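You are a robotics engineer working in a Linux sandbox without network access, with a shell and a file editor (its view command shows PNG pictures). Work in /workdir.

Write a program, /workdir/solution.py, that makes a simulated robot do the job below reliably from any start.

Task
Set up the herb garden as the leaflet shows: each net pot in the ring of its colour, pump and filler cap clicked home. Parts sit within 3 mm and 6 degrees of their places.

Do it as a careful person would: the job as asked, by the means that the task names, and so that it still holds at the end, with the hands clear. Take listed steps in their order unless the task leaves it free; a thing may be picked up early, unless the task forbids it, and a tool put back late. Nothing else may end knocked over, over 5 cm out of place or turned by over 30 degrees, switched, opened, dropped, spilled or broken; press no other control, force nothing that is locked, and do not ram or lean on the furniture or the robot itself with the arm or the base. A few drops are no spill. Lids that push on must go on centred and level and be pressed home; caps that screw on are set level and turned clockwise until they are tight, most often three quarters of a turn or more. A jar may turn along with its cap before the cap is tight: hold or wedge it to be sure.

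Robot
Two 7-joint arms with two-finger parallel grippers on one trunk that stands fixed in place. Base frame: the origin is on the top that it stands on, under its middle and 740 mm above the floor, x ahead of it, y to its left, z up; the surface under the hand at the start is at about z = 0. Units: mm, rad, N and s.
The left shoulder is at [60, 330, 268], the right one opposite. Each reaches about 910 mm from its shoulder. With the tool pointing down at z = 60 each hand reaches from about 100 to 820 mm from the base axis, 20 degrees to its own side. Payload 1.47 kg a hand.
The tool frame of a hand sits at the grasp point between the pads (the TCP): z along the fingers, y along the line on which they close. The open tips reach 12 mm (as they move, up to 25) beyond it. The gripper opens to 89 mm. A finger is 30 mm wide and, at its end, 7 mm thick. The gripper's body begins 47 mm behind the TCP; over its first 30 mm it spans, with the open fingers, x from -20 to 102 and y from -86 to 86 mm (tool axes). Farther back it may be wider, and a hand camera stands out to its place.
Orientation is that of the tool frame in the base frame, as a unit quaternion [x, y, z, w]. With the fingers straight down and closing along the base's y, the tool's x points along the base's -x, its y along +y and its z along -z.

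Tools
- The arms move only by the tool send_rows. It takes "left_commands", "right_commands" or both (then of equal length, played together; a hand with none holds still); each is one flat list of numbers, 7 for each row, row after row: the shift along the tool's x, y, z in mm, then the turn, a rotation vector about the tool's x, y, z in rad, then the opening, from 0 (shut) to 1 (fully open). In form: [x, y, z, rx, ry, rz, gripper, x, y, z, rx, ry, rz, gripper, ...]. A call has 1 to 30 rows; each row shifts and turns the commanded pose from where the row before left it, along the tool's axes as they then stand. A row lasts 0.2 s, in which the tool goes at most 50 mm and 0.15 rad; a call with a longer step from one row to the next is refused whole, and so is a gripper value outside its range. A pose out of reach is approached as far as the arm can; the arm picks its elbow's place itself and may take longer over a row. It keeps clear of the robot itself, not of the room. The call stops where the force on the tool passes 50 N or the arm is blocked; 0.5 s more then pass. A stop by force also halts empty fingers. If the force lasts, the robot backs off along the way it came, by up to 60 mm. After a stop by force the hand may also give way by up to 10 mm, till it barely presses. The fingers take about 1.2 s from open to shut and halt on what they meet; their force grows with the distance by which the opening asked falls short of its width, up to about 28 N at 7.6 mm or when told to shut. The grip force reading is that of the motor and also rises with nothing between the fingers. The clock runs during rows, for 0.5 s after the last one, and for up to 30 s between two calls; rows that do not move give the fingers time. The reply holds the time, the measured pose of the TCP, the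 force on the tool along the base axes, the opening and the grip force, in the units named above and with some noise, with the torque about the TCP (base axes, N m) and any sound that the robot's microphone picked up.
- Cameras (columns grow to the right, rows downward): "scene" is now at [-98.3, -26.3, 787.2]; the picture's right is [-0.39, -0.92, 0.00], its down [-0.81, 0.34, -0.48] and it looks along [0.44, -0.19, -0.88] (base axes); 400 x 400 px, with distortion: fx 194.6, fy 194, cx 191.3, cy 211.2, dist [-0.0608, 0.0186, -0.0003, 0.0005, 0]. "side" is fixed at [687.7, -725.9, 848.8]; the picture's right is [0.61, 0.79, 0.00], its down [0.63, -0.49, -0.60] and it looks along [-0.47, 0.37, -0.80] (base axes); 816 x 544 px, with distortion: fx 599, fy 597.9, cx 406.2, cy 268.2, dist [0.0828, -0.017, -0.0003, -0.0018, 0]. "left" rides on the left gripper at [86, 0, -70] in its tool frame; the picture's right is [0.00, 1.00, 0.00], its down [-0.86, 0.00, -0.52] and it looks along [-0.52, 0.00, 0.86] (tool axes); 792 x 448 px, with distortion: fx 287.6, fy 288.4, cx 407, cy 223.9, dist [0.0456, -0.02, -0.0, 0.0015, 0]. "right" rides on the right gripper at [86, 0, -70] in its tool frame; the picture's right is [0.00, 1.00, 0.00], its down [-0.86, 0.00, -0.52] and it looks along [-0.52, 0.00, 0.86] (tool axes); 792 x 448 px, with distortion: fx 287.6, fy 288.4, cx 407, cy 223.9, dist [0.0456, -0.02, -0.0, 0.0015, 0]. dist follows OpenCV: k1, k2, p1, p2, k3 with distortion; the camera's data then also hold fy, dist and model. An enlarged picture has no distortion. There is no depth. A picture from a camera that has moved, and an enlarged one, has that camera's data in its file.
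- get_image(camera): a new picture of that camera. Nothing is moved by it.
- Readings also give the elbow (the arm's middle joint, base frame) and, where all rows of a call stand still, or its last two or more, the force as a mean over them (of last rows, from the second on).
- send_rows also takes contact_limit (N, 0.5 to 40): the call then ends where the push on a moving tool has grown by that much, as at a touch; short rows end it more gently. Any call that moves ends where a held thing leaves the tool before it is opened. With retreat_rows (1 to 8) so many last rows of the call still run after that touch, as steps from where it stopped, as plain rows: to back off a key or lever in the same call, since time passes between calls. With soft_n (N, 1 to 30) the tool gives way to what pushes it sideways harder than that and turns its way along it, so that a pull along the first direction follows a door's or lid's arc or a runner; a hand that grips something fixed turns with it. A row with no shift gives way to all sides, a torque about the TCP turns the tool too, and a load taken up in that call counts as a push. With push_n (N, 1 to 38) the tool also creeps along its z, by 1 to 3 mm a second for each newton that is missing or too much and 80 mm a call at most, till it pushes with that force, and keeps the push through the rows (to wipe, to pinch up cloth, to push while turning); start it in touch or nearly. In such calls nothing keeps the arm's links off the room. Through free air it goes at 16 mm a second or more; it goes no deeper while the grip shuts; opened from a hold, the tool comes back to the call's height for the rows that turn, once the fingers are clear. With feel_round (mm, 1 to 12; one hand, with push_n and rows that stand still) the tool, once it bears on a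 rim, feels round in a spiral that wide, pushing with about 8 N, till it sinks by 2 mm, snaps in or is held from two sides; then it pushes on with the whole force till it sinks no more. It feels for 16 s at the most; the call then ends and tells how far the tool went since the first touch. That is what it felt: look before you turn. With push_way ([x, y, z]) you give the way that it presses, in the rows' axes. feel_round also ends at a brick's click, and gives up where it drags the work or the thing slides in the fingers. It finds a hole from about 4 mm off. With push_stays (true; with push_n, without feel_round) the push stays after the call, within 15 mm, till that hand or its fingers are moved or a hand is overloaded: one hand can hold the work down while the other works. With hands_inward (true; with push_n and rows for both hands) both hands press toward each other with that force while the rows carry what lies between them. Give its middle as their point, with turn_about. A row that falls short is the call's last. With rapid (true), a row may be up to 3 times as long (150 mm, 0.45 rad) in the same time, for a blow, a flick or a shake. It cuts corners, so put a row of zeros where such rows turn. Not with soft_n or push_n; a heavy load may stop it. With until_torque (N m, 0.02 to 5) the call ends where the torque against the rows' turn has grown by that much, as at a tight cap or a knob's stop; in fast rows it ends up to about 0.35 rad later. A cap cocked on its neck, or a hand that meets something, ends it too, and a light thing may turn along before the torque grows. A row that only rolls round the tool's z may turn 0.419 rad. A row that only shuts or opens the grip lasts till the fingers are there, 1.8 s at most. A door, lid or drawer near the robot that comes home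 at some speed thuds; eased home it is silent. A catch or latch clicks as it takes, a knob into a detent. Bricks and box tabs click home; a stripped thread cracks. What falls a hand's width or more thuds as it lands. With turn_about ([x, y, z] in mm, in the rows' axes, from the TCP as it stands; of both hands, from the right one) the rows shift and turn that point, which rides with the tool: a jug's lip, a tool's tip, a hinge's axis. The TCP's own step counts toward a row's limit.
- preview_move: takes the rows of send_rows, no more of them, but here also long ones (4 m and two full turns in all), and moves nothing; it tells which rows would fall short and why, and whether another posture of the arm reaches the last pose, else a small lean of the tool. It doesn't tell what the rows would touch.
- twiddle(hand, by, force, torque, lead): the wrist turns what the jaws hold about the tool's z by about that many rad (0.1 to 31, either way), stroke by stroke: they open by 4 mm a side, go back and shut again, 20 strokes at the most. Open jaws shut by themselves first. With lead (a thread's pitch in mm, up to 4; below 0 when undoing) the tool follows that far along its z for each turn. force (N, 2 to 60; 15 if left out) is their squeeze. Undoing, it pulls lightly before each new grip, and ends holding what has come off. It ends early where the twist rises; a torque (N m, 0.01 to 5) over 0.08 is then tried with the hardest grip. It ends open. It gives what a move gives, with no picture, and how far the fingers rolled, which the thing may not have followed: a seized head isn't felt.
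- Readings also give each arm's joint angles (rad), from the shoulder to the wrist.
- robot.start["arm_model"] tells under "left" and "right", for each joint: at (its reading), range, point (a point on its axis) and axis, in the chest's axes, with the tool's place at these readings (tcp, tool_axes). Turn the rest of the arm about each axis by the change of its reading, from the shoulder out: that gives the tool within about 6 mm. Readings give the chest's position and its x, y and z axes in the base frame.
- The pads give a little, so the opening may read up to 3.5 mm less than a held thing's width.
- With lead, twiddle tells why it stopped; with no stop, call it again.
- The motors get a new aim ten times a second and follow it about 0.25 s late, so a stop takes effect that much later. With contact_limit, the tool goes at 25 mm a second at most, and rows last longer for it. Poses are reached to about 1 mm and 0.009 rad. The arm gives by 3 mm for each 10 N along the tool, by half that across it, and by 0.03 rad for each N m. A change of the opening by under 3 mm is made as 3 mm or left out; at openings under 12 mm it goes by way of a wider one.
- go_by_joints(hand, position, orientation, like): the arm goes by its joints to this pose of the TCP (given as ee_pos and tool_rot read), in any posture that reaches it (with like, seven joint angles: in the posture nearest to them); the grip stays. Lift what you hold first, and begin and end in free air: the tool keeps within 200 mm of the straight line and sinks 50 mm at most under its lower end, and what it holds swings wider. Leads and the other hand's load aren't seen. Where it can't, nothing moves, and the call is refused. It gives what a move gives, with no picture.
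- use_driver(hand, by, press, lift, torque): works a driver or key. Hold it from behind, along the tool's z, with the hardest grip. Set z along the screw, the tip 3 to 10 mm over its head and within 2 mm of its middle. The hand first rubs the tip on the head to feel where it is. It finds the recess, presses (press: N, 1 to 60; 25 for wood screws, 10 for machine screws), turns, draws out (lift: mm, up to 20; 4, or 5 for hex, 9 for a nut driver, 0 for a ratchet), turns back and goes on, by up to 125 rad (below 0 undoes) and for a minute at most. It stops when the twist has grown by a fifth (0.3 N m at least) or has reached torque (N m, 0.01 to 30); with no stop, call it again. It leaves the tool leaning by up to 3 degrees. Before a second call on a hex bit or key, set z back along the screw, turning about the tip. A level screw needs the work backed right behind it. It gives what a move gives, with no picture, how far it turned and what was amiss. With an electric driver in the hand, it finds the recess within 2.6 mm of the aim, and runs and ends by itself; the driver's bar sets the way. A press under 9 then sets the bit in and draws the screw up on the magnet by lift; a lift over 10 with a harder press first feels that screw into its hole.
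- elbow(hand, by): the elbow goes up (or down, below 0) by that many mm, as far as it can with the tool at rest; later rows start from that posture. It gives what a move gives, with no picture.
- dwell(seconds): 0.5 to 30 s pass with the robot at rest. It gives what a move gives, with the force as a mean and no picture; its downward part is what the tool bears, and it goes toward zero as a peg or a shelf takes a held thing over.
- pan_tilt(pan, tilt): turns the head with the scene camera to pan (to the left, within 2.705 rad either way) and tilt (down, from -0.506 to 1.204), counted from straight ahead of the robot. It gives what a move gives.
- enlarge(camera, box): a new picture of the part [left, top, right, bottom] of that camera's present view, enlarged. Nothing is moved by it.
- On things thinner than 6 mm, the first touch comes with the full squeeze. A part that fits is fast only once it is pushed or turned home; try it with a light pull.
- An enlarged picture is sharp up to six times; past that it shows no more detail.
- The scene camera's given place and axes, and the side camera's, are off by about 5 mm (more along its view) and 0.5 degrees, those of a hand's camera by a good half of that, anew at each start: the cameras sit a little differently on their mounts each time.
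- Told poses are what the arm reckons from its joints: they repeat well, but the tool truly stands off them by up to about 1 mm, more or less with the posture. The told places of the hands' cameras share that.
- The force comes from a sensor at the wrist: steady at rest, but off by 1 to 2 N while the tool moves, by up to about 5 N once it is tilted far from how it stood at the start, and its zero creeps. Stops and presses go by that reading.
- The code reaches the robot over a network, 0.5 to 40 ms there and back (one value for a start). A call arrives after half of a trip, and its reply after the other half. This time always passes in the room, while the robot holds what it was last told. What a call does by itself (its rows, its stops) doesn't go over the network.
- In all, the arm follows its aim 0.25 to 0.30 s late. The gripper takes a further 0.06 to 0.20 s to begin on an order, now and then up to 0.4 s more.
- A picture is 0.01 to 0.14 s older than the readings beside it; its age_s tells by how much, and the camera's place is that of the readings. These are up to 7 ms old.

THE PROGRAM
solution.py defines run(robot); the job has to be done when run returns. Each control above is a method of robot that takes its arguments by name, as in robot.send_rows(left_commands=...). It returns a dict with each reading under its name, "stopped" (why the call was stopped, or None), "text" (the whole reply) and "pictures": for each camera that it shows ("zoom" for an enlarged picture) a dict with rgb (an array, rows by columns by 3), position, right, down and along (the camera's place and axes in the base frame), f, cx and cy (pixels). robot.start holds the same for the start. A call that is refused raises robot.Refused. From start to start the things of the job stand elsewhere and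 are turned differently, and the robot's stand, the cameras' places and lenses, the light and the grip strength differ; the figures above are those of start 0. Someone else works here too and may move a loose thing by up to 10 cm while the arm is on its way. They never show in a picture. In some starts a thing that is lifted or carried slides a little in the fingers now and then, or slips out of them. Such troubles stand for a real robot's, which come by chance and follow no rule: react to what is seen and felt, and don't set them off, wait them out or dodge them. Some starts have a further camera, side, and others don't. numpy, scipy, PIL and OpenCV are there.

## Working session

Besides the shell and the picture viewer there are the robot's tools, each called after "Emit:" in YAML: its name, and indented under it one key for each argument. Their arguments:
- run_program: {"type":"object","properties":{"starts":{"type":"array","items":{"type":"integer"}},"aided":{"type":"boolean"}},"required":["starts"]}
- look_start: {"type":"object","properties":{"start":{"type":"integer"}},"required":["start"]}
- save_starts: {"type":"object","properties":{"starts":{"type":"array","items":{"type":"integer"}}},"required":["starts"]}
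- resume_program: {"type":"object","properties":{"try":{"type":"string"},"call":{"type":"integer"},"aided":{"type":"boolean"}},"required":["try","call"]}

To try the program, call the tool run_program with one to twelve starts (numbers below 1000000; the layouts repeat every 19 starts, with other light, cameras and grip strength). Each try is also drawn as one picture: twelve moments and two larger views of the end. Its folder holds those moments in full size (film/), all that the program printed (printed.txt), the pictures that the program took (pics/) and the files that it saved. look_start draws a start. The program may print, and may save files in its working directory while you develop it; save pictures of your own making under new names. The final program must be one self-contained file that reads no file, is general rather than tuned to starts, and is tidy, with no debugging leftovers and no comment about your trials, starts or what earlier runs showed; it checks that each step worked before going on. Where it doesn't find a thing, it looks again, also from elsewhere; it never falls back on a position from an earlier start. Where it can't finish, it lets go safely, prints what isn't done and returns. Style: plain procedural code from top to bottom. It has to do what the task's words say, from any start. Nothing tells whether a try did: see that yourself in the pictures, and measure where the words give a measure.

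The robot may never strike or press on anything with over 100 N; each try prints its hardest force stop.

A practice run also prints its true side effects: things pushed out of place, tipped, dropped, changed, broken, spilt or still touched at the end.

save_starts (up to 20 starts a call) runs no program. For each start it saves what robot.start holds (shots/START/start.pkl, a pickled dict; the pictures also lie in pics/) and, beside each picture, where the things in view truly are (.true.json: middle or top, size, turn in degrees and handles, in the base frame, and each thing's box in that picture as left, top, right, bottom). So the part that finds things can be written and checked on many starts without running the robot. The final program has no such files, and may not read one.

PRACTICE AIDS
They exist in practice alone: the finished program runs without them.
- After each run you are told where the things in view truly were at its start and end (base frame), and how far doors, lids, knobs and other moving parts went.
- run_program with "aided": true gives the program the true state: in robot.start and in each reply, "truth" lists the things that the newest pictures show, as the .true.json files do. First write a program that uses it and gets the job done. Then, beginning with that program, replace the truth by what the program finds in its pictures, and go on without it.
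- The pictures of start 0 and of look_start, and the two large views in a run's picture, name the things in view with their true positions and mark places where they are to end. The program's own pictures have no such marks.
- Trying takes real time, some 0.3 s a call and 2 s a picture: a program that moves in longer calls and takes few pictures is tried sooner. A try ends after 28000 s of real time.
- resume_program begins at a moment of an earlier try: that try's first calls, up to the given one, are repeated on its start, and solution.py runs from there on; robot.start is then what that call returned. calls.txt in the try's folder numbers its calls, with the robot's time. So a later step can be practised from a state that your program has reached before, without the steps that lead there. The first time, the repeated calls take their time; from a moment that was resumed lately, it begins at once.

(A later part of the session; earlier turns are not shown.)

View /workdir/pics/m0.png

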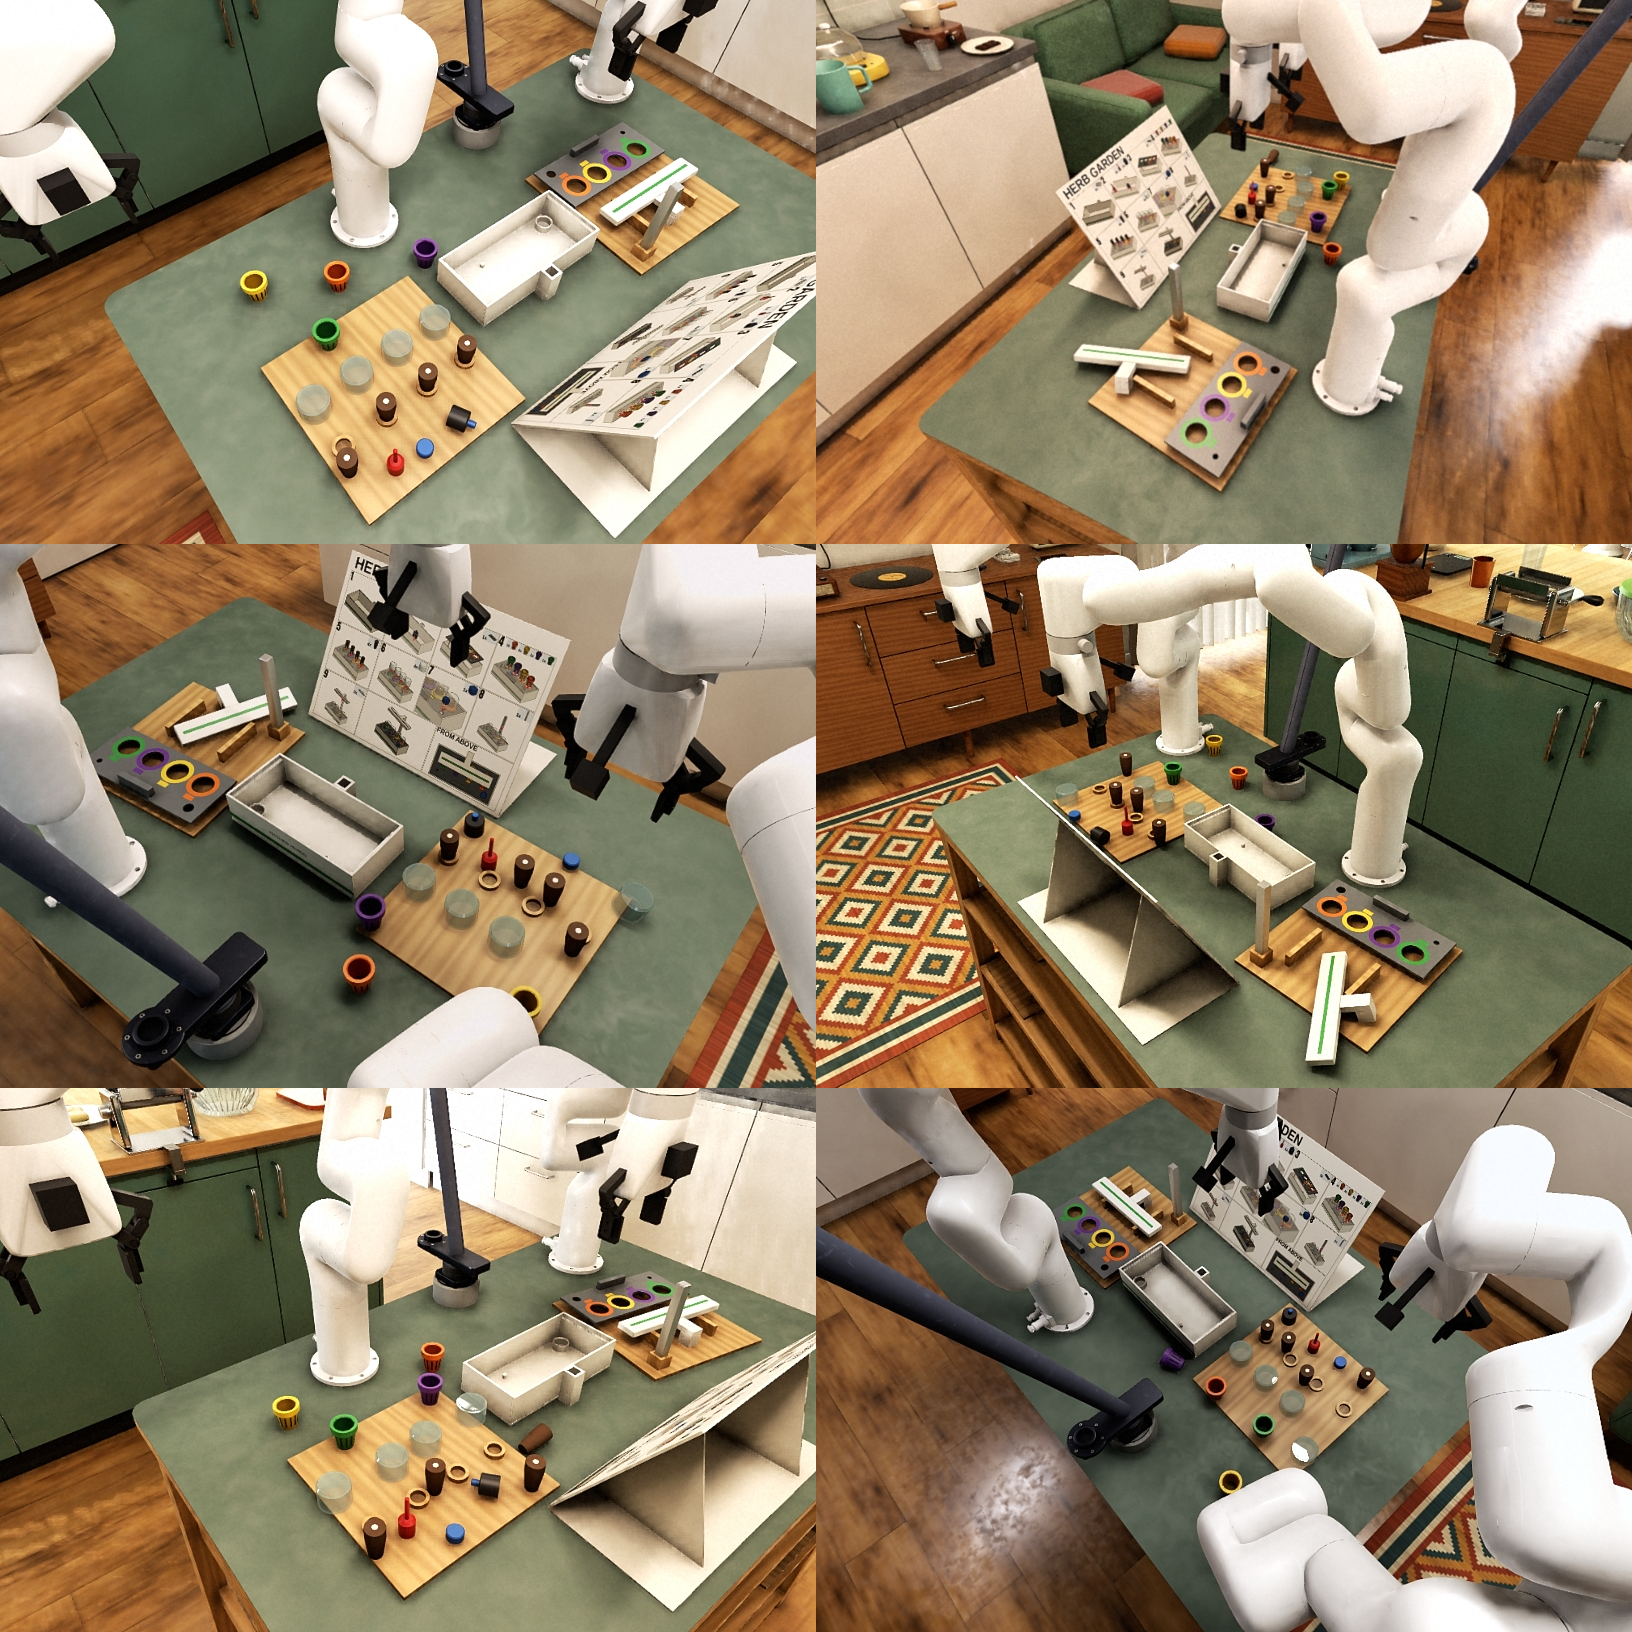

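View /workdir/pics/m6.png

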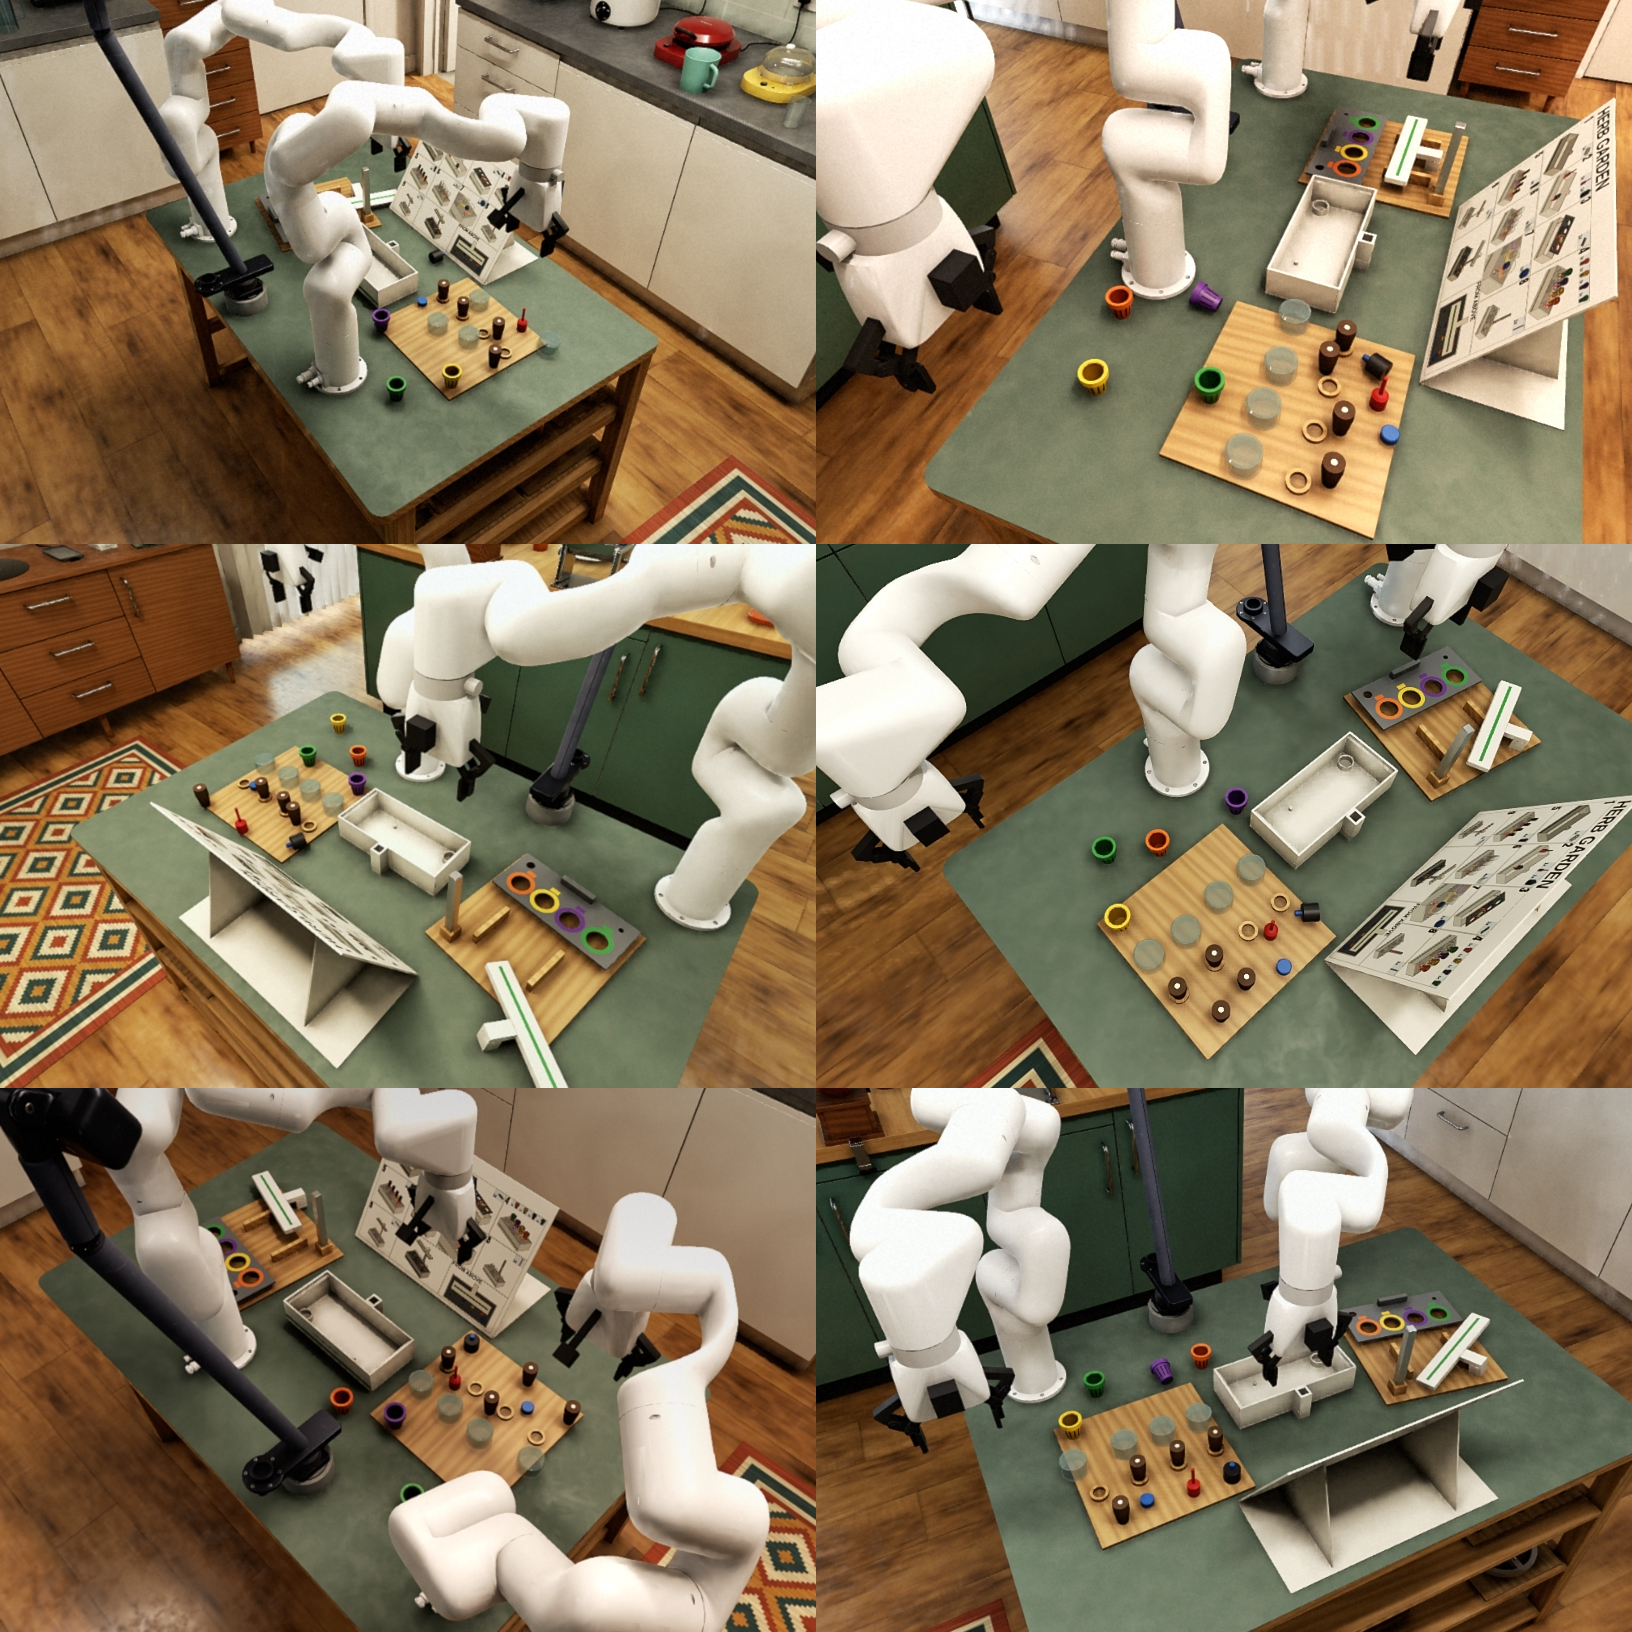

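View /workdir/pics/m12.png

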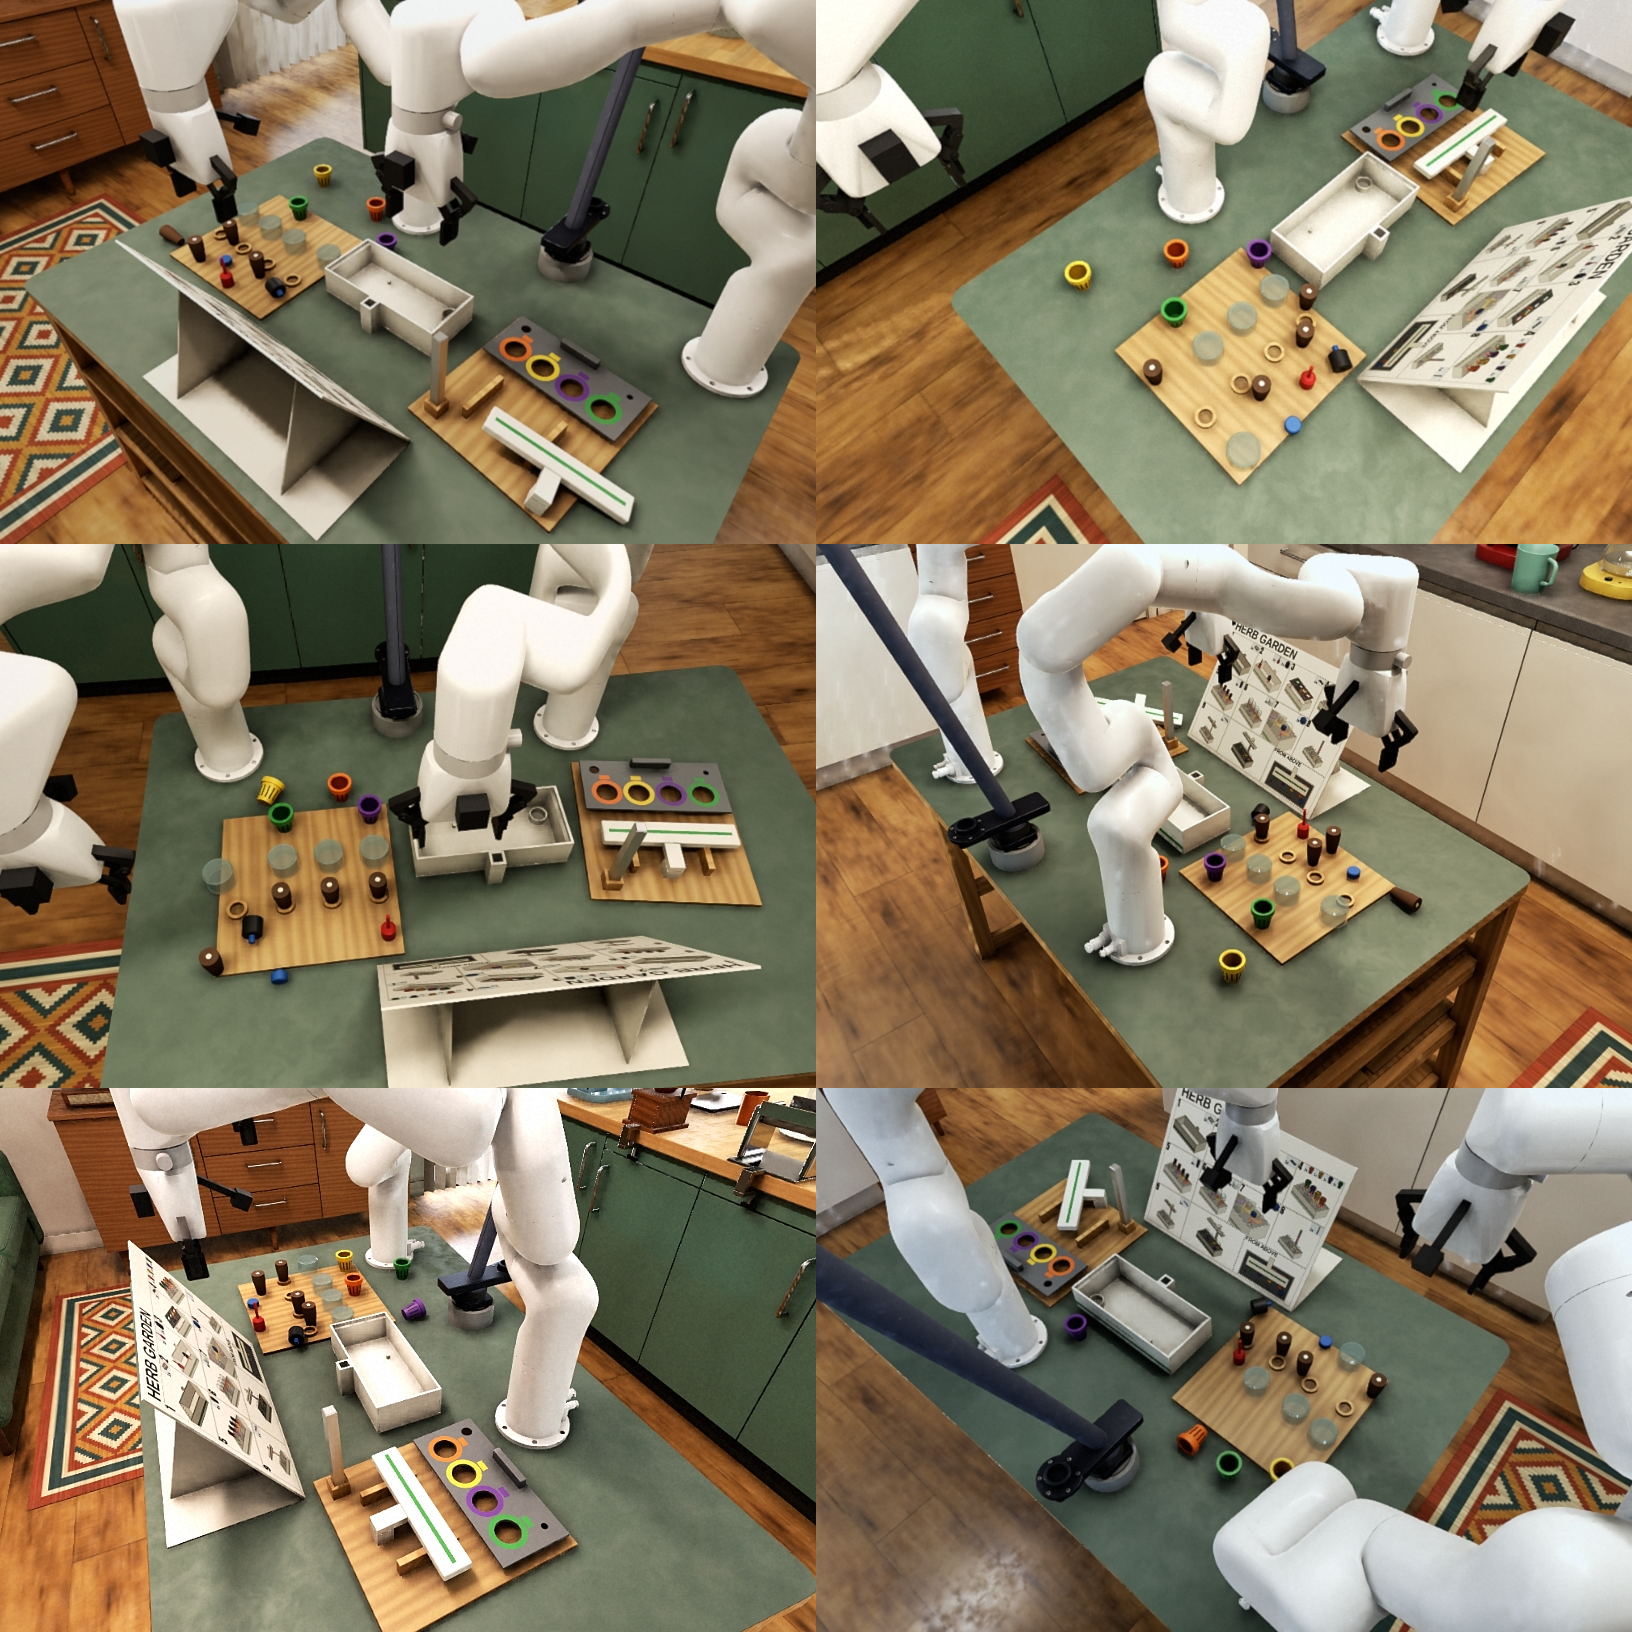

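```bash
cd /workdir; cat > t2.py <<'E'
import json, glob, collections
for i in range(19):
    T={}
    for f in glob.glob(f'shots/{i}/pics/*.true.json'):
        for t in json.load(open(f))['things']:
            T[(t['name'],tuple(t['centre']))]=t
    print('start',i, '; '.join(f"{t['name'].replace(' net pot','').replace('seed ','').replace('clear ','').replace('red level ','').replace('planting ','').replace('grow ','').replace('lamp p','p')} {int(t['centre'][0])},{int(t['centre'][1])},{int(t['centre'][2])} y{int(t['yaw'])}"+(f" T{t['tilt']}" if t['tilt'] else '') for k,t in sorted(T.items())))
E
python3 t2.py
```

```text
start 0 dome 320,-604,26 y-90; dome 320,-528,26 y-90; dome 320,-452,26 y-90; dome 320,-376,26 y-90; green 240,-528,30 y-90; lamp 372,112,28 y-91; post 427,11,93 y-91; orange 151,-450,22 y162; deck 234,115,32 y-91; purple 203,-300,22 y-4; float 463,-563,43 y-177; plug 395,-528,35 y-90; plug 395,-452,35 y-90; plug 395,-376,35 y-90; plug 427,-616,35 y32; yellow 84,-568,22 y-175
start 1 dome 320,-228,26 y-90; dome 320,-152,26 y-90; dome 320,-76,26 y-90; dome 350,-305,26 y-5; green 258,-246,30 y89; lamp 440,483,19 y17 T21; post 413,337,93 y-99; orange 181,3,22 y146; deck 236,464,32 y-99; purple 244,-94,30 y11; float 442,-137,43 y35; plug 395,-152,35 y-90; plug 395,-76,35 y-90; plug 460,-278,35 y149; plug 473,-381,13 y179 T83; yellow 240,-304,30 y-90
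start 2 dome 320,-228,26 y-90; dome 320,-152,26 y-90; dome 320,-76,26 y-90; dome 484,-339,23 y-127 T14; green 169,-262,22 y121; lamp 426,436,19 y-22 T21; post 438,330,93 y-84; orange 149,-105,22 y-132; deck 234,410,32 y-84; purple 230,-58,30 y76; float 418,-135,43 y0; plug 366,-308,35 y-92; plug 395,-76,35 y-90; plug 420,-242,35 y-87; plug 422,-191,35 y-72; yellow 240,-304,30 y-90
start 3 dome 246,-20,26 y-157; dome 270,-178,26 y-90; dome 270,-102,26 y-90; dome 423,-261,26 y174; green 190,-178,30 y-90; lamp 380,553,19 y38 T21; post 407,386,93 y-82; orange 75,-76,22 y100; deck 201,459,32 y-82; purple 159,112,22 y3; float 385,-71,43 y-100; plug 257,-276,35 y45; plug 322,-128,35 y-90; plug 345,-178,35 y-90; plug 353,3,35 y53; yellow 23,-235,22 y-37
start 4 dome 314,-250,26 y-177; dome 320,-352,26 y-90; dome 322,-520,26 y56; dome 327,-422,26 y8; green 238,-447,30 y-113; lamp 383,227,28 y-101; post 419,118,93 y-101; orange 166,-207,22 y-133; deck 247,254,32 y-101; purple 240,-276,30 y-90; float 428,-474,43 y-75; plug 397,-399,35 y124; plug 418,-211,13 y180 T83; plug 429,-526,35 y-146; plug 478,-284,35 y-81; yellow 136,-491,22 y170
start 5 dome 218,-263,26 y-64; dome 270,-178,26 y-90; dome 270,-102,26 y-90; dome 270,-26,26 y-90; green 190,-178,30 y-90; lamp 355,459,28 y-88; post 415,361,93 y-88; orange 174,-56,30 y48; deck 217,454,32 y-88; purple 155,61,17 y29 T79; float 400,-115,43 y58; plug 330,-156,35 y-143; plug 345,-26,35 y-90; plug 357,-77,35 y93; plug 415,-240,35 y65; yellow 70,-216,22 y134
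start 6 dome 320,-352,26 y-90; dome 351,-428,26 y-34; dome 451,-346,26 y6; dome 490,-545,23 y2 T12; green 127,-459,22 y-56; lamp 458,202,19 y-16 T21; post 426,113,93 y-101; orange 160,-189,22 y-48; deck 253,247,32 y-101; purple 214,-273,30 y125; float 480,-467,43 y-170; plug 351,-516,35 y-129; plug 395,-352,35 y-90; plug 395,-276,35 y-90; plug 416,-454,35 y76; yellow 240,-504,30 y-90
start 7 dome 311,-357,26 y134; dome 320,-604,26 y-90; dome 320,-528,26 y-90; dome 320,-452,26 y-90; green 240,-528,30 y-90; lamp 413,125,28 y-90; post 470,25,93 y-90; orange 45,-434,22 y-30; deck 275,125,32 y-90; purple 167,-367,17 y-105 T79; float 465,-452,43 y-90; plug 382,-423,35 y-66; plug 395,-376,35 y-90; plug 426,-511,35 y-115; plug 432,-587,35 y-70; yellow 79,-572,22 y-164
start 8 dome 320,-528,26 y-90; dome 320,-452,26 y-90; dome 320,-376,26 y-90; dome 322,-614,26 y96; green 240,-546,30 y-21; lamp 502,200,14 y-125 T14; post 417,26,93 y-99; orange 152,-458,22 y63; deck 240,155,32 y-99; purple 240,-376,30 y-90; float 494,-480,43 y-74; plug 395,-528,35 y-90; plug 395,-452,35 y-90; plug 404,-409,35 y-176; plug 496,-613,35 y166; yellow 80,-601,22 y-151
start 9 dome 320,-604,26 y-90; dome 320,-452,26 y-90; dome 320,-376,26 y-90; dome 329,-533,26 y171; green 121,-545,22 y128; lamp 438,192,28 y-70; post 417,23,93 y-102; orange 172,-466,22 y-171; deck 248,162,32 y-102; purple 202,-302,22 y-45; float 423,-427,43 y-33; plug 395,-604,35 y-90; plug 395,-528,35 y-90; plug 456,-515,35 y-25; plug 466,-577,35 y38; yellow 240,-604,30 y-90
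start 10 dome 270,-178,26 y-90; dome 270,-102,26 y-90; dome 270,-26,26 y-90; dome 291,-282,26 y78; green 89,-183,22 y69; lamp 407,552,28 y-108 T4; post 379,389,93 y-97; orange 135,52,22 y-68; deck 198,514,32 y-97; purple 180,-46,30 y90; float 322,-67,43 y170; plug 327,-154,35 y69; plug 345,-26,35 y-90; plug 417,-273,35 y-48; plug 429,-163,35 y-65; yellow 190,-254,30 y-90
start 11 dome 320,-228,26 y-90; dome 320,-152,26 y-90; dome 320,-76,26 y-90; dome 324,-327,26 y166; green 148,-228,22 y-76; lamp 415,486,29 y-67 T13; post 415,322,93 y-100; orange 168,-1,22 y-6; deck 240,454,32 y-100; purple 169,-89,17 y61 T79; float 465,-152,43 y-90; plug 395,-228,35 y-90; plug 395,-152,35 y-90; plug 395,-76,35 y-90; plug 464,-285,35 y-67; yellow 240,-304,30 y-90
start 12 dome 310,-361,26 y29; dome 320,-604,26 y-90; dome 320,-528,26 y-90; dome 320,-452,26 y-90; green 240,-528,30 y-90; lamp 447,220,27 y-80 T16; post 447,25,93 y-95; orange 123,-404,22 y-29; deck 262,143,32 y-95; purple 205,-299,22 y173; float 481,-464,43 y44; plug 393,-563,35 y-105; plug 425,-438,35 y84; plug 465,-673,13 y12 T83; plug 471,-568,35 y94; yellow 103,-597,22 y-146
start 13 dome 320,-528,26 y-90; dome 320,-452,26 y-90; dome 320,-376,26 y-90; dome 473,-601,26 y65; green 240,-528,30 y-90; lamp 372,111,28 y-95; post 420,7,93 y-95; orange 152,-447,22 y-24; deck 234,123,32 y-95; purple 255,-347,30 y-165; float 465,-452,43 y-90; plug 296,-620,35 y-176; plug 372,-351,35 y-178; plug 414,-406,35 y167; plug 428,-519,35 y150; yellow 71,-596,22 y150
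start 14 dome 320,-228,26 y-90; dome 320,-152,26 y-90; dome 320,-76,26 y-90; dome 336,-332,26 y-133; green 240,-228,30 y-90; lamp 377,417,28 y-99; post 418,309,93 y-99; orange 180,-125,22 y7; deck 240,438,32 y-99; purple 240,-76,30 y-90; float 467,-67,43 y-92; plug 395,-228,35 y-90; plug 395,-152,35 y-90; plug 395,-76,35 y-90; plug 491,-331,35 y72; yellow 168,-253,17 y93 T79
start 15 dome 320,-428,26 y-90; dome 320,-352,26 y-90; dome 320,-276,26 y-90; dome 351,-517,26 y-172; green 243,-448,30 y58; lamp 468,271,26 y-40 T15; post 450,112,93 y-92; orange 170,-234,22 y173; deck 259,220,32 y-92; purple 253,-303,30 y-72; float 465,-322,43 y54; plug 395,-276,35 y-90; plug 423,-393,35 y-165; plug 476,-391,35 y86; plug 483,-568,13 y169 T83; yellow 132,-499,22 y108
start 16 dome 270,-228,26 y-90; dome 270,-152,26 y-90; dome 270,-76,26 y-90; dome 276,-334,26 y-98; green 69,-225,22 y61; lamp 350,435,28 y-86; post 414,340,93 y-86; orange 206,-188,30 y157; deck 212,426,32 y-86; purple 116,-53,17 y95 T79; float 438,-130,43 y16; plug 335,-100,35 y174; plug 345,-304,35 y-90; plug 345,-152,35 y-90; plug 405,-273,35 y-105; yellow 190,-304,30 y-90
start 17 dome 270,-254,26 y-90; dome 280,-189,26 y-1; dome 280,-100,26 y-16; dome 438,-205,26 y0; green 119,-167,22 y-12; lamp 414,503,27 y-141; post 417,376,93 y-90; orange 123,-84,17 y-118 T79; deck 221,475,32 y-90; purple 150,243,22 y-102; float 303,-41,43 y89; plug 345,-26,35 y-90; plug 361,-149,35 y19; plug 371,-94,35 y163; plug 404,-276,35 y19; yellow 163,-244,30 y38
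start 18 dome 320,-278,26 y-90; dome 320,-202,26 y-90; dome 320,-126,26 y-90; dome 451,-358,26 y-10; green 227,-279,30 y81; lamp 395,462,28 y-90 T6; post 400,272,93 y-105; orange 172,-182,22 y-72; deck 238,420,32 y-105; purple 240,-126,30 y-90; float 489,-194,43 y-117; plug 302,-341,35 y-116; plug 395,-278,35 y-90; plug 395,-126,35 y-90; plug 406,-225,35 y132; yellow 213,-353,30 y-107
```

```bash
cd /workdir; cat > lib0.py <<'E'
import numpy as np, cv2, pickle
from scipy.spatial.transform import Rotation as Rot
def Rz(a): return Rot.from_rotvec([0,0,a]).as_matrix()
def Ry(a): return Rot.from_rotvec([0,a,0]).as_matrix()
def Rx(a): return Rot.from_rotvec([a,0,0]).as_matrix()
DOWN=np.diag([-1.,1,-1])
S={}
def upd(r):
    S['r']=r
    return r
def pose(h):
    r=S['r']; return np.array(r[h+'_ee_pos']), Rot.from_quat(r[h+'_tool_rot']).as_matrix()
def move(robot,h,p,R,g=1.0,step=40,**kw):
    p0,R0=pose(h); p=np.array(p,float)
    rv=Rot.from_matrix(R0.T@R).as_rotvec()
    n=int(max(1,np.ceil(np.linalg.norm(p-p0)/step),np.ceil(np.linalg.norm(rv)/0.14)))
    rows=[];Rc=R0
    for i in range(n):
        rows.append(list(Rc.T@(p-p0)/n)+list(rv/n)+[g]); Rc=Rc@Rot.from_rotvec(rv/n).as_matrix()
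    for i in range(0,n,30):
        r=upd(robot.send_rows(**{h+'_commands':[float(x) for row in rows[i:i+30] for x in row]},**kw))
    return r
E
cat lib0.py > solution.py; cat >> solution.py <<'E'
def run(robot):
    upd(robot.start)
    r=move(robot,'left',[330,-150,300],DOWN)
    print(r['text']); print(r['pictures'].keys())
    r=move(robot,'left',[400,-150,290],Ry(-0.6)@DOWN)
    print(r['text'])
    r=robot.get_image(camera='left'); print(r['text'], r.keys())
    for box in ([300,0,500,140],[200,100,400,240],[400,100,600,240],[200,0,400,140],[400,0,600,140],[300,200,500,340]):
        r=robot.enlarge(camera='left',box=box); print(r['text'], {k:(v.shape if k=='rgb' else v) for k,v in r['pictures']['zoom'].items()})
    r=move(robot,'left',[300,150,300],DOWN)
    r=robot.pan_tilt(pan=-0.2,tilt=0.8)
    print(r['text'])
    r=robot.get_image(camera='scene')
    for box in ([140,150,260,270],[150,170,210,230]):
        r=robot.enlarge(camera='scene',box=box)
E
```

```text
(no output)
```

Emit:
run_program:
  starts: [0]
  aided: true

```text
start 0: the program ran to its end; ended at 8 s after 14 calls; force stops 0; side effects: none; picture: runs/002_start0/film.png
truly, at the start (base frame, mm): red level float middle [463.0, -563.0, 43.0], turned -177.0 degrees; planting deck middle [234.0, 115.0, 32.0], turned -91.0 degrees; green net pot middle [240.0, -528.0, 30.0], turned -90.0 degrees; seed plug middle [395.0, -376.0, 35.0], turned -90.0 degrees; clear dome middle [320.0, -376.0, 26.0], turned -90.0 degrees; purple net pot middle [203.0, -300.0, 22.0], turned -4.0 degrees; seed plug middle [395.0, -452.0, 35.0], turned -90.0 degrees; clear dome middle [320.0, -452.0, 26.0], turned -90.0 degrees; yellow net pot middle [84.0, -568.0, 22.0], turned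 -175.0 degrees; seed plug middle [395.0, -528.0, 35.0], turned -90.0 degrees; clear dome middle [320.0, -528.0, 26.0], turned -90.0 degrees; orange net pot middle [151.0, -450.0, 22.0], turned 162.0 degrees; seed plug middle [427.0, -616.0, 35.0], turned 32.0 degrees; clear dome middle [320.0, -604.0, 26.0], turned -90.0 degrees; lamp post middle [427.0, 11.0, 93.0], turned -91.0 degrees; grow lamp middle [372.0, 112.0, 28.0], turned -91.0 degrees
truly, at the end (base frame, mm): red level float middle [463.0, -563.0, 43.0], turned -177.0 degrees; planting deck middle [234.0, 115.0, 32.0], turned -91.0 degrees; green net pot middle [240.0, -528.0, 30.0], turned -90.0 degrees; seed plug middle [395.0, -376.0, 35.0], turned -90.0 degrees; clear dome middle [320.0, -376.0, 26.0], turned -90.0 degrees; purple net pot middle [203.0, -300.0, 22.0], turned -4.0 degrees; seed plug middle [395.0, -452.0, 35.0], turned -90.0 degrees; clear dome middle [320.0, -452.0, 26.0], turned -90.0 degrees; yellow net pot middle [84.0, -568.0, 22.0], turned -175.0 degrees; seed plug middle [395.0, -528.0, 35.0], turned -90.0 degrees; clear dome middle [320.0, -528.0, 26.0], turned -90.0 degrees; orange net pot middle [151.0, -450.0, 22.0], turned 162.0 degrees; seed plug middle [427.0, -616.0, 35.0], turned 32.0 degrees; clear dome middle [320.0, -604.0, 26.0], turned -90.0 degrees; lamp post middle [427.0, 11.0, 93.0], turned -91.0 degrees; grow lamp middle [372.0, 112.0, 28.0], turned -91.0 degrees
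array([-2.9e-03,  1.0e+00,  7.0e-04]), 'down': array([4.164e-01, 6.000e-04, 9.092e-01]), 'along': array([ 0.9092,  0.003 , -0.4164]), 'f': 945.7, 'cx': 419.1, 'cy': 719.9, 'age_s': 0.038, 'rgb': (447, 792, 3)}
3.22 times; it has an f, cx and cy of its own {'position': array([ 290.2, -151.2,  298.7]), 'right': array([-3.e-03,  1.e+00,  8.e-04]), 'down': array([4.163e-01, 6.000e-04, 9.093e-01]), 'along': array([ 0.9093,  0.0031, -0.4163]), 'f': 927.0, 'cx': 736.1, 'cy': 395.3, 'age_s': 0.021, 'rgb': (447, 792, 3)}
3.22 times; it has an f, cx and cy of its own {'position': array([ 290.2, -151.2,  298.7]), 'right': array([-2.9e-03,  1.0e+00,  8.0e-04]), 'down': array([4.163e-01, 5.000e-04, 9.093e-01]), 'along': array([ 0.9093,  0.003 , -0.4163]), 'f': 927.0, 'cx': 102.0, 'cy': 395.3, 'age_s': 0.038, 'rgb': (447, 792, 3)}
3.27 times; it has an f, cx and cy of its own {'position': array([ 290.2, -151.2,  298.7]), 'right': array([-2.9e-03,  1.0e+00,  8.0e-04]), 'down': array([4.163e-01, 5.000e-04, 9.093e-01]), 'along': array([ 0.9093,  0.003 , -0.4163]), 'f': 940.4, 'cx': 740.4, 'cy': 715.8, 'age_s': 0.021, 'rgb': (447, 792, 3)}
3.27 times; it has an f, cx and cy of its own {'position': array([ 290.1, -151.2,  298.7]), 'right': array([-2.9e-03,  1.0e+00,  8.0e-04]), 'down': array([4.163e-01, 4.000e-04, 9.093e-01]), 'along': array([ 0.9093,  0.003 , -0.4163]), 'f': 939.2, 'cx': 98.9, 'cy': 714.9, 'age_s': 0.037, 'rgb': (447, 792, 3)}
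3.22 times; it has an f, cx and cy of its own {'position': array([ 290.1, -151.3,  298.6]), 'right': array([-2.9e-03,  1.0e+00,  8.0e-04]), 'down': array([4.164e-01, 5.000e-04, 9.092e-01]), 'along': array([ 0.9092,  0.003 , -0.4164]), 'f': 925.9, 'cx': 418.7, 'cy': 76.6, 'age_s': 0.054, 'rgb': (447, 792, 3)}
time_s: 7.6
left_ee_pos: [300.1, 150.0, 299.6]
left_tool_rot: [0.003, 1.0, 0.001, 0.002]
left_force: [0.2, 0.1, -0.1]
left_ft_torque: [0.0, 0.02, 0.0]
left_gripper_width: 88.8
left_grip_force: 0.1
left_joint angles: [0.742, -0.623, -0.072, 2.388, -0.045, 1.374, -2.454]
left_elbow: [-31.9, 418.9, 537.0]
right_ee_pos: [68.9, -730.7, 277.1]
right_tool_rot: [-0.001, 1.0, -0.001, -0.001]
right_force: [0.2, -0.3, 0.2]
right_ft_torque: [0.03, 0.03, -0.01]
right_gripper_width: 88.8
right_grip_force: 0.0
right_joint angles: [-1.546, -0.26, -0.002, 2.169, -0.002, 1.23, 1.592]
right_elbow: [58.9, -306.2, 565.1]
chest position: [-0.1, -0.0, 268.0]
chest axes: [[1.0, 0.0, 0.0], [0.0, 1.0, 0.0], [0.0, 0.0, 1.0]]
head pan, tilt: [-0.202, 0.798]
```

```bash
cd /workdir; ls -R runs/002_start0; cat runs/002_start0/calls.txt; head -c 3500 runs/002_start0/printed.txt
```

```text
runs/002_start0:
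calls.txt
film
film.png
pics
printed.txt
solution.py

runs/002_start0/film:
00_0s.png
01_0s.png
02_6s.png
03_6s.png
04_6s.png
05_6s.png
06_8s.png
07_8s.png
08_8s.png
09_8s.png
10_8s.png
11_8s.png

runs/002_start0/pics:
000_left.json
000_left.png
000_right.json
000_right.png
000_scene.json
000_scene.png
000_side.json
000_side.png
003_left.json
003_left.png
004_zoom.json
004_zoom.png
005_zoom.json
005_zoom.png
006_zoom.json
006_zoom.png
007_zoom.json
007_zoom.png
008_zoom.json
008_zoom.png
009_zoom.json
009_zoom.png
013_scene.json
013_scene.png
014_zoom.json
014_zoom.png
015_zoom.json
015_zoom.png
1 2.2 s send_rows
2 3.8 s send_rows
3 3.9 s get_image
4 3.9 s enlarge
5 4.0 s enlarge
6 4.0 s enlarge
7 4.1 s enlarge
8 4.1 s enlarge
9 4.2 s enlarge
10 6.4 s send_rows
11 7.6 s pan_tilt
12 7.7 s get_image
13 7.7 s enlarge
14 7.8 s enlarge
time_s: 2.2
left_ee_pos: [330.8, -149.0, 300.9]
left_tool_rot: [0.0, 1.0, 0.0, 0.0]
left_force: [0.3, 0.3, 0.0]
left_ft_torque: [-0.04, 0.03, 0.0]
left_gripper_width: 88.8
left_grip_force: 0.0
left_joint angles: [0.728, 0.265, 0.389, 1.52, -0.101, 1.377, -2.016]
left_elbow: [139.0, 233.1, 538.0]
right_ee_pos: [68.8, -730.8, 277.0]
right_tool_rot: [-0.001, 1.0, 0.0, -0.001]
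right_force: [0.1, 0.1, 0.1]
right_ft_torque: [-0.01, 0.02, 0.0]
right_gripper_width: 88.8
right_grip_force: 0.1
right_joint angles: [-1.546, -0.258, -0.002, 2.169, -0.002, 1.23, 1.592]
right_elbow: [58.9, -306.2, 565.1]
left joints allow a turn about the tool's z of: [1.047, -5.061]
chest position: [-0.1, -0.0, 268.0]
chest axes: [[1.0, 0.0, 0.0], [0.0, 1.0, 0.0], [0.0, 0.0, 1.0]]
head pan, tilt: [-0.401, 1.066]
dict_keys([])
time_s: 3.8
left_ee_pos: [400.4, -150.2, 290.0]
left_tool_rot: [-0.002, 0.956, 0.001, 0.294]
left_force: [0.2, 0.1, 0.6]
left_ft_torque: [0.07, 0.07, -0.01]
left_gripper_width: 88.8
left_grip_force: 0.0
left_joint angles: [0.833, 0.187, 0.325, 1.778, -0.712, 1.038, -1.667]
left_elbow: [117.0, 242.0, 547.0]
right_ee_pos: [68.8, -730.7, 277.0]
right_tool_rot: [-0.001, 1.0, -0.001, -0.001]
right_force: [0.2, 0.0, 0.0]
right_ft_torque: [0.0, 0.03, -0.01]
right_gripper_width: 88.8
right_grip_force: 0.0
right_joint angles: [-1.546, -0.26, -0.002, 2.169, -0.002, 1.23, 1.592]
right_elbow: [58.9, -306.2, 565.1]
left joints allow a turn about the tool's z of: [1.396, -4.712]
chest position: [-0.1, -0.0, 268.0]
chest axes: [[1.0, 0.0, 0.0], [0.0, 1.0, 0.0], [0.0, 0.0, 1.0]]
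head pan, tilt: [-0.401, 1.066]
taken dict_keys(['stopped', 'text', 'taken', 'truth', 'pictures'])
3.29 times; it has an f, cx and cy of its own {'position': array([ 290.2, -151.2,  298.8]), 'right': array([-2.9e-03,  1.0e+00,  7.0e-04]), 'down': array([4.164e-01, 6.000e-04, 9.092e-01]), 'along': array([ 0.9092,  0.003 , -0.4164]), 'f': 945.7, 'cx': 419.1, 'cy': 719.9, 'age_s': 0.038, 'rgb': (447, 792, 3)}
3.22 times; it has an f, cx and cy of its own {'position': array([ 290.2, -151.2,  298.7]), 'right': array([-3.e-03,  1.e+00,  8.e-04]), 'down': array([4.163e-01, 6.000e-04, 9.093e-01]), 'along': array([ 0.9093,  0.0031, -0.4163]), 'f': 927.0, 'cx': 736.1, 'cy': 395.3, 'age_s': 0.021, 'rgb': (447, 792, 3)}
3.22 times; it has an f, cx and cy of its own {'position': array([ 290.2, -151.2,  298.7]), 'right': array([-2.9e-03,  1.0e+00,  8.0e-04]), 'down': array([4.163e-01, 5.000e-04, 9.093e-01]), 'along': array([ 0.9093,  0.003 , -0.4163]), 'f': 927.0, 'cx': 102.0, 'cy': 395.3, 'age_s': 0.038, 'rgb': (447, 792, 3)}
3.27 times; it has an f, cx and cy of its own {'position': array([ 290.2, -151.2,  298.7]), 'right': array([-2.9e-03,  1.0e+00,  8.0e-04]), 'down': array([4.163e-01, 5.000e-04, 9.093e-01]), 'along': array([ 0.9093,  0.003 , -0.4163]), 'f': 940.4, 'cx': 740.4, 'cy': 715.8, 'age_s': 0.021, 'rgb': (447, 792, 3)}
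3.27 times; it has an f, cx and cy of its own {'position': array([ 290.1, -151.2,  298.7]), 'right': array([-2.9e-03,  1.0e+00,  8.0e-04]), 'down': array([4.163e-01, 4.000e-04, 9.093e-01]), 'along': array([ 0.9093,  0.003 , -0.4163]), 'f': 939.2, 'cx': 98.9, 'cy': 714.9, 'age_s': 0.037, 'rgb': (447, 792, 3)}
3.22 times; it has an f, cx and cy of its own {'position': array([ 290.1, -151.3,  298.6]), 'right': array([-2.9e-03,  1.0e+00,  8.0e-04]), 'down': array([4.164e-01, 5.000e-04, 9.092e-01]), 'along': array([ 0.9092,  0.003 , -0.4164]), 'f': 925.9, 'cx': 418.7, 'cy': 76.
```

View /workdir/runs/002_start0/film.png

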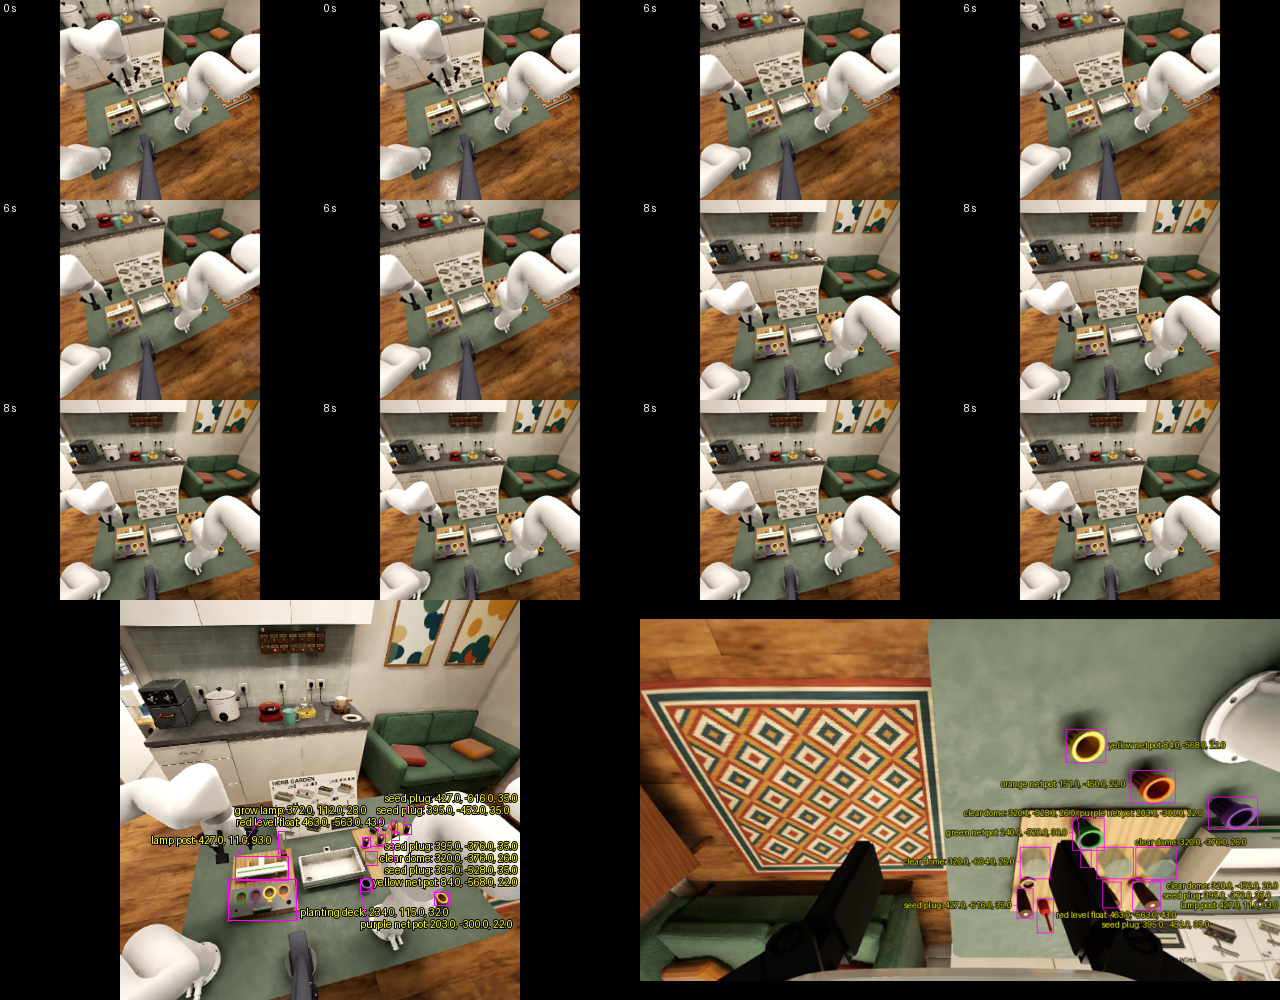

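```bash
cd /workdir; cat > mont.py <<'E'
import sys
from PIL import Image, ImageDraw
def mont(files,out,cols=2,rot=0,scale=1.0,label=True):
    ims=[Image.open(f).convert('RGB').rotate(rot,expand=True) for f in files]
    if scale!=1: ims=[i.resize((int(i.width*scale),int(i.height*scale)),Image.LANCZOS) for i in ims]
    w=max(i.width for i in ims);h=max(i.height for i in ims)
    W=Image.new('RGB',(w*min(cols,len(ims)),h*((len(ims)+cols-1)//cols)))
    for k,im in enumerate(ims):
        if label: ImageDraw.Draw(im).text((2,2),files[k].split('/')[-1],fill=(255,255,0))
        W.paste(im,((k%cols)*w,(k//cols)*h))
    W.save(out)
if __name__=='__main__':
    a=sys.argv[1:]
    mont(a[4:],a[0],int(a[1]),int(a[2]),float(a[3]))
E
P=runs/002_start0/pics; python3 mont.py pics/a.png 2 180 1 $P/003_left.png $P/009_zoom.png $P/006_zoom.png $P/005_zoom.png $P/008_zoom.png $P/007_zoom.png
```

```text
(no output)
```

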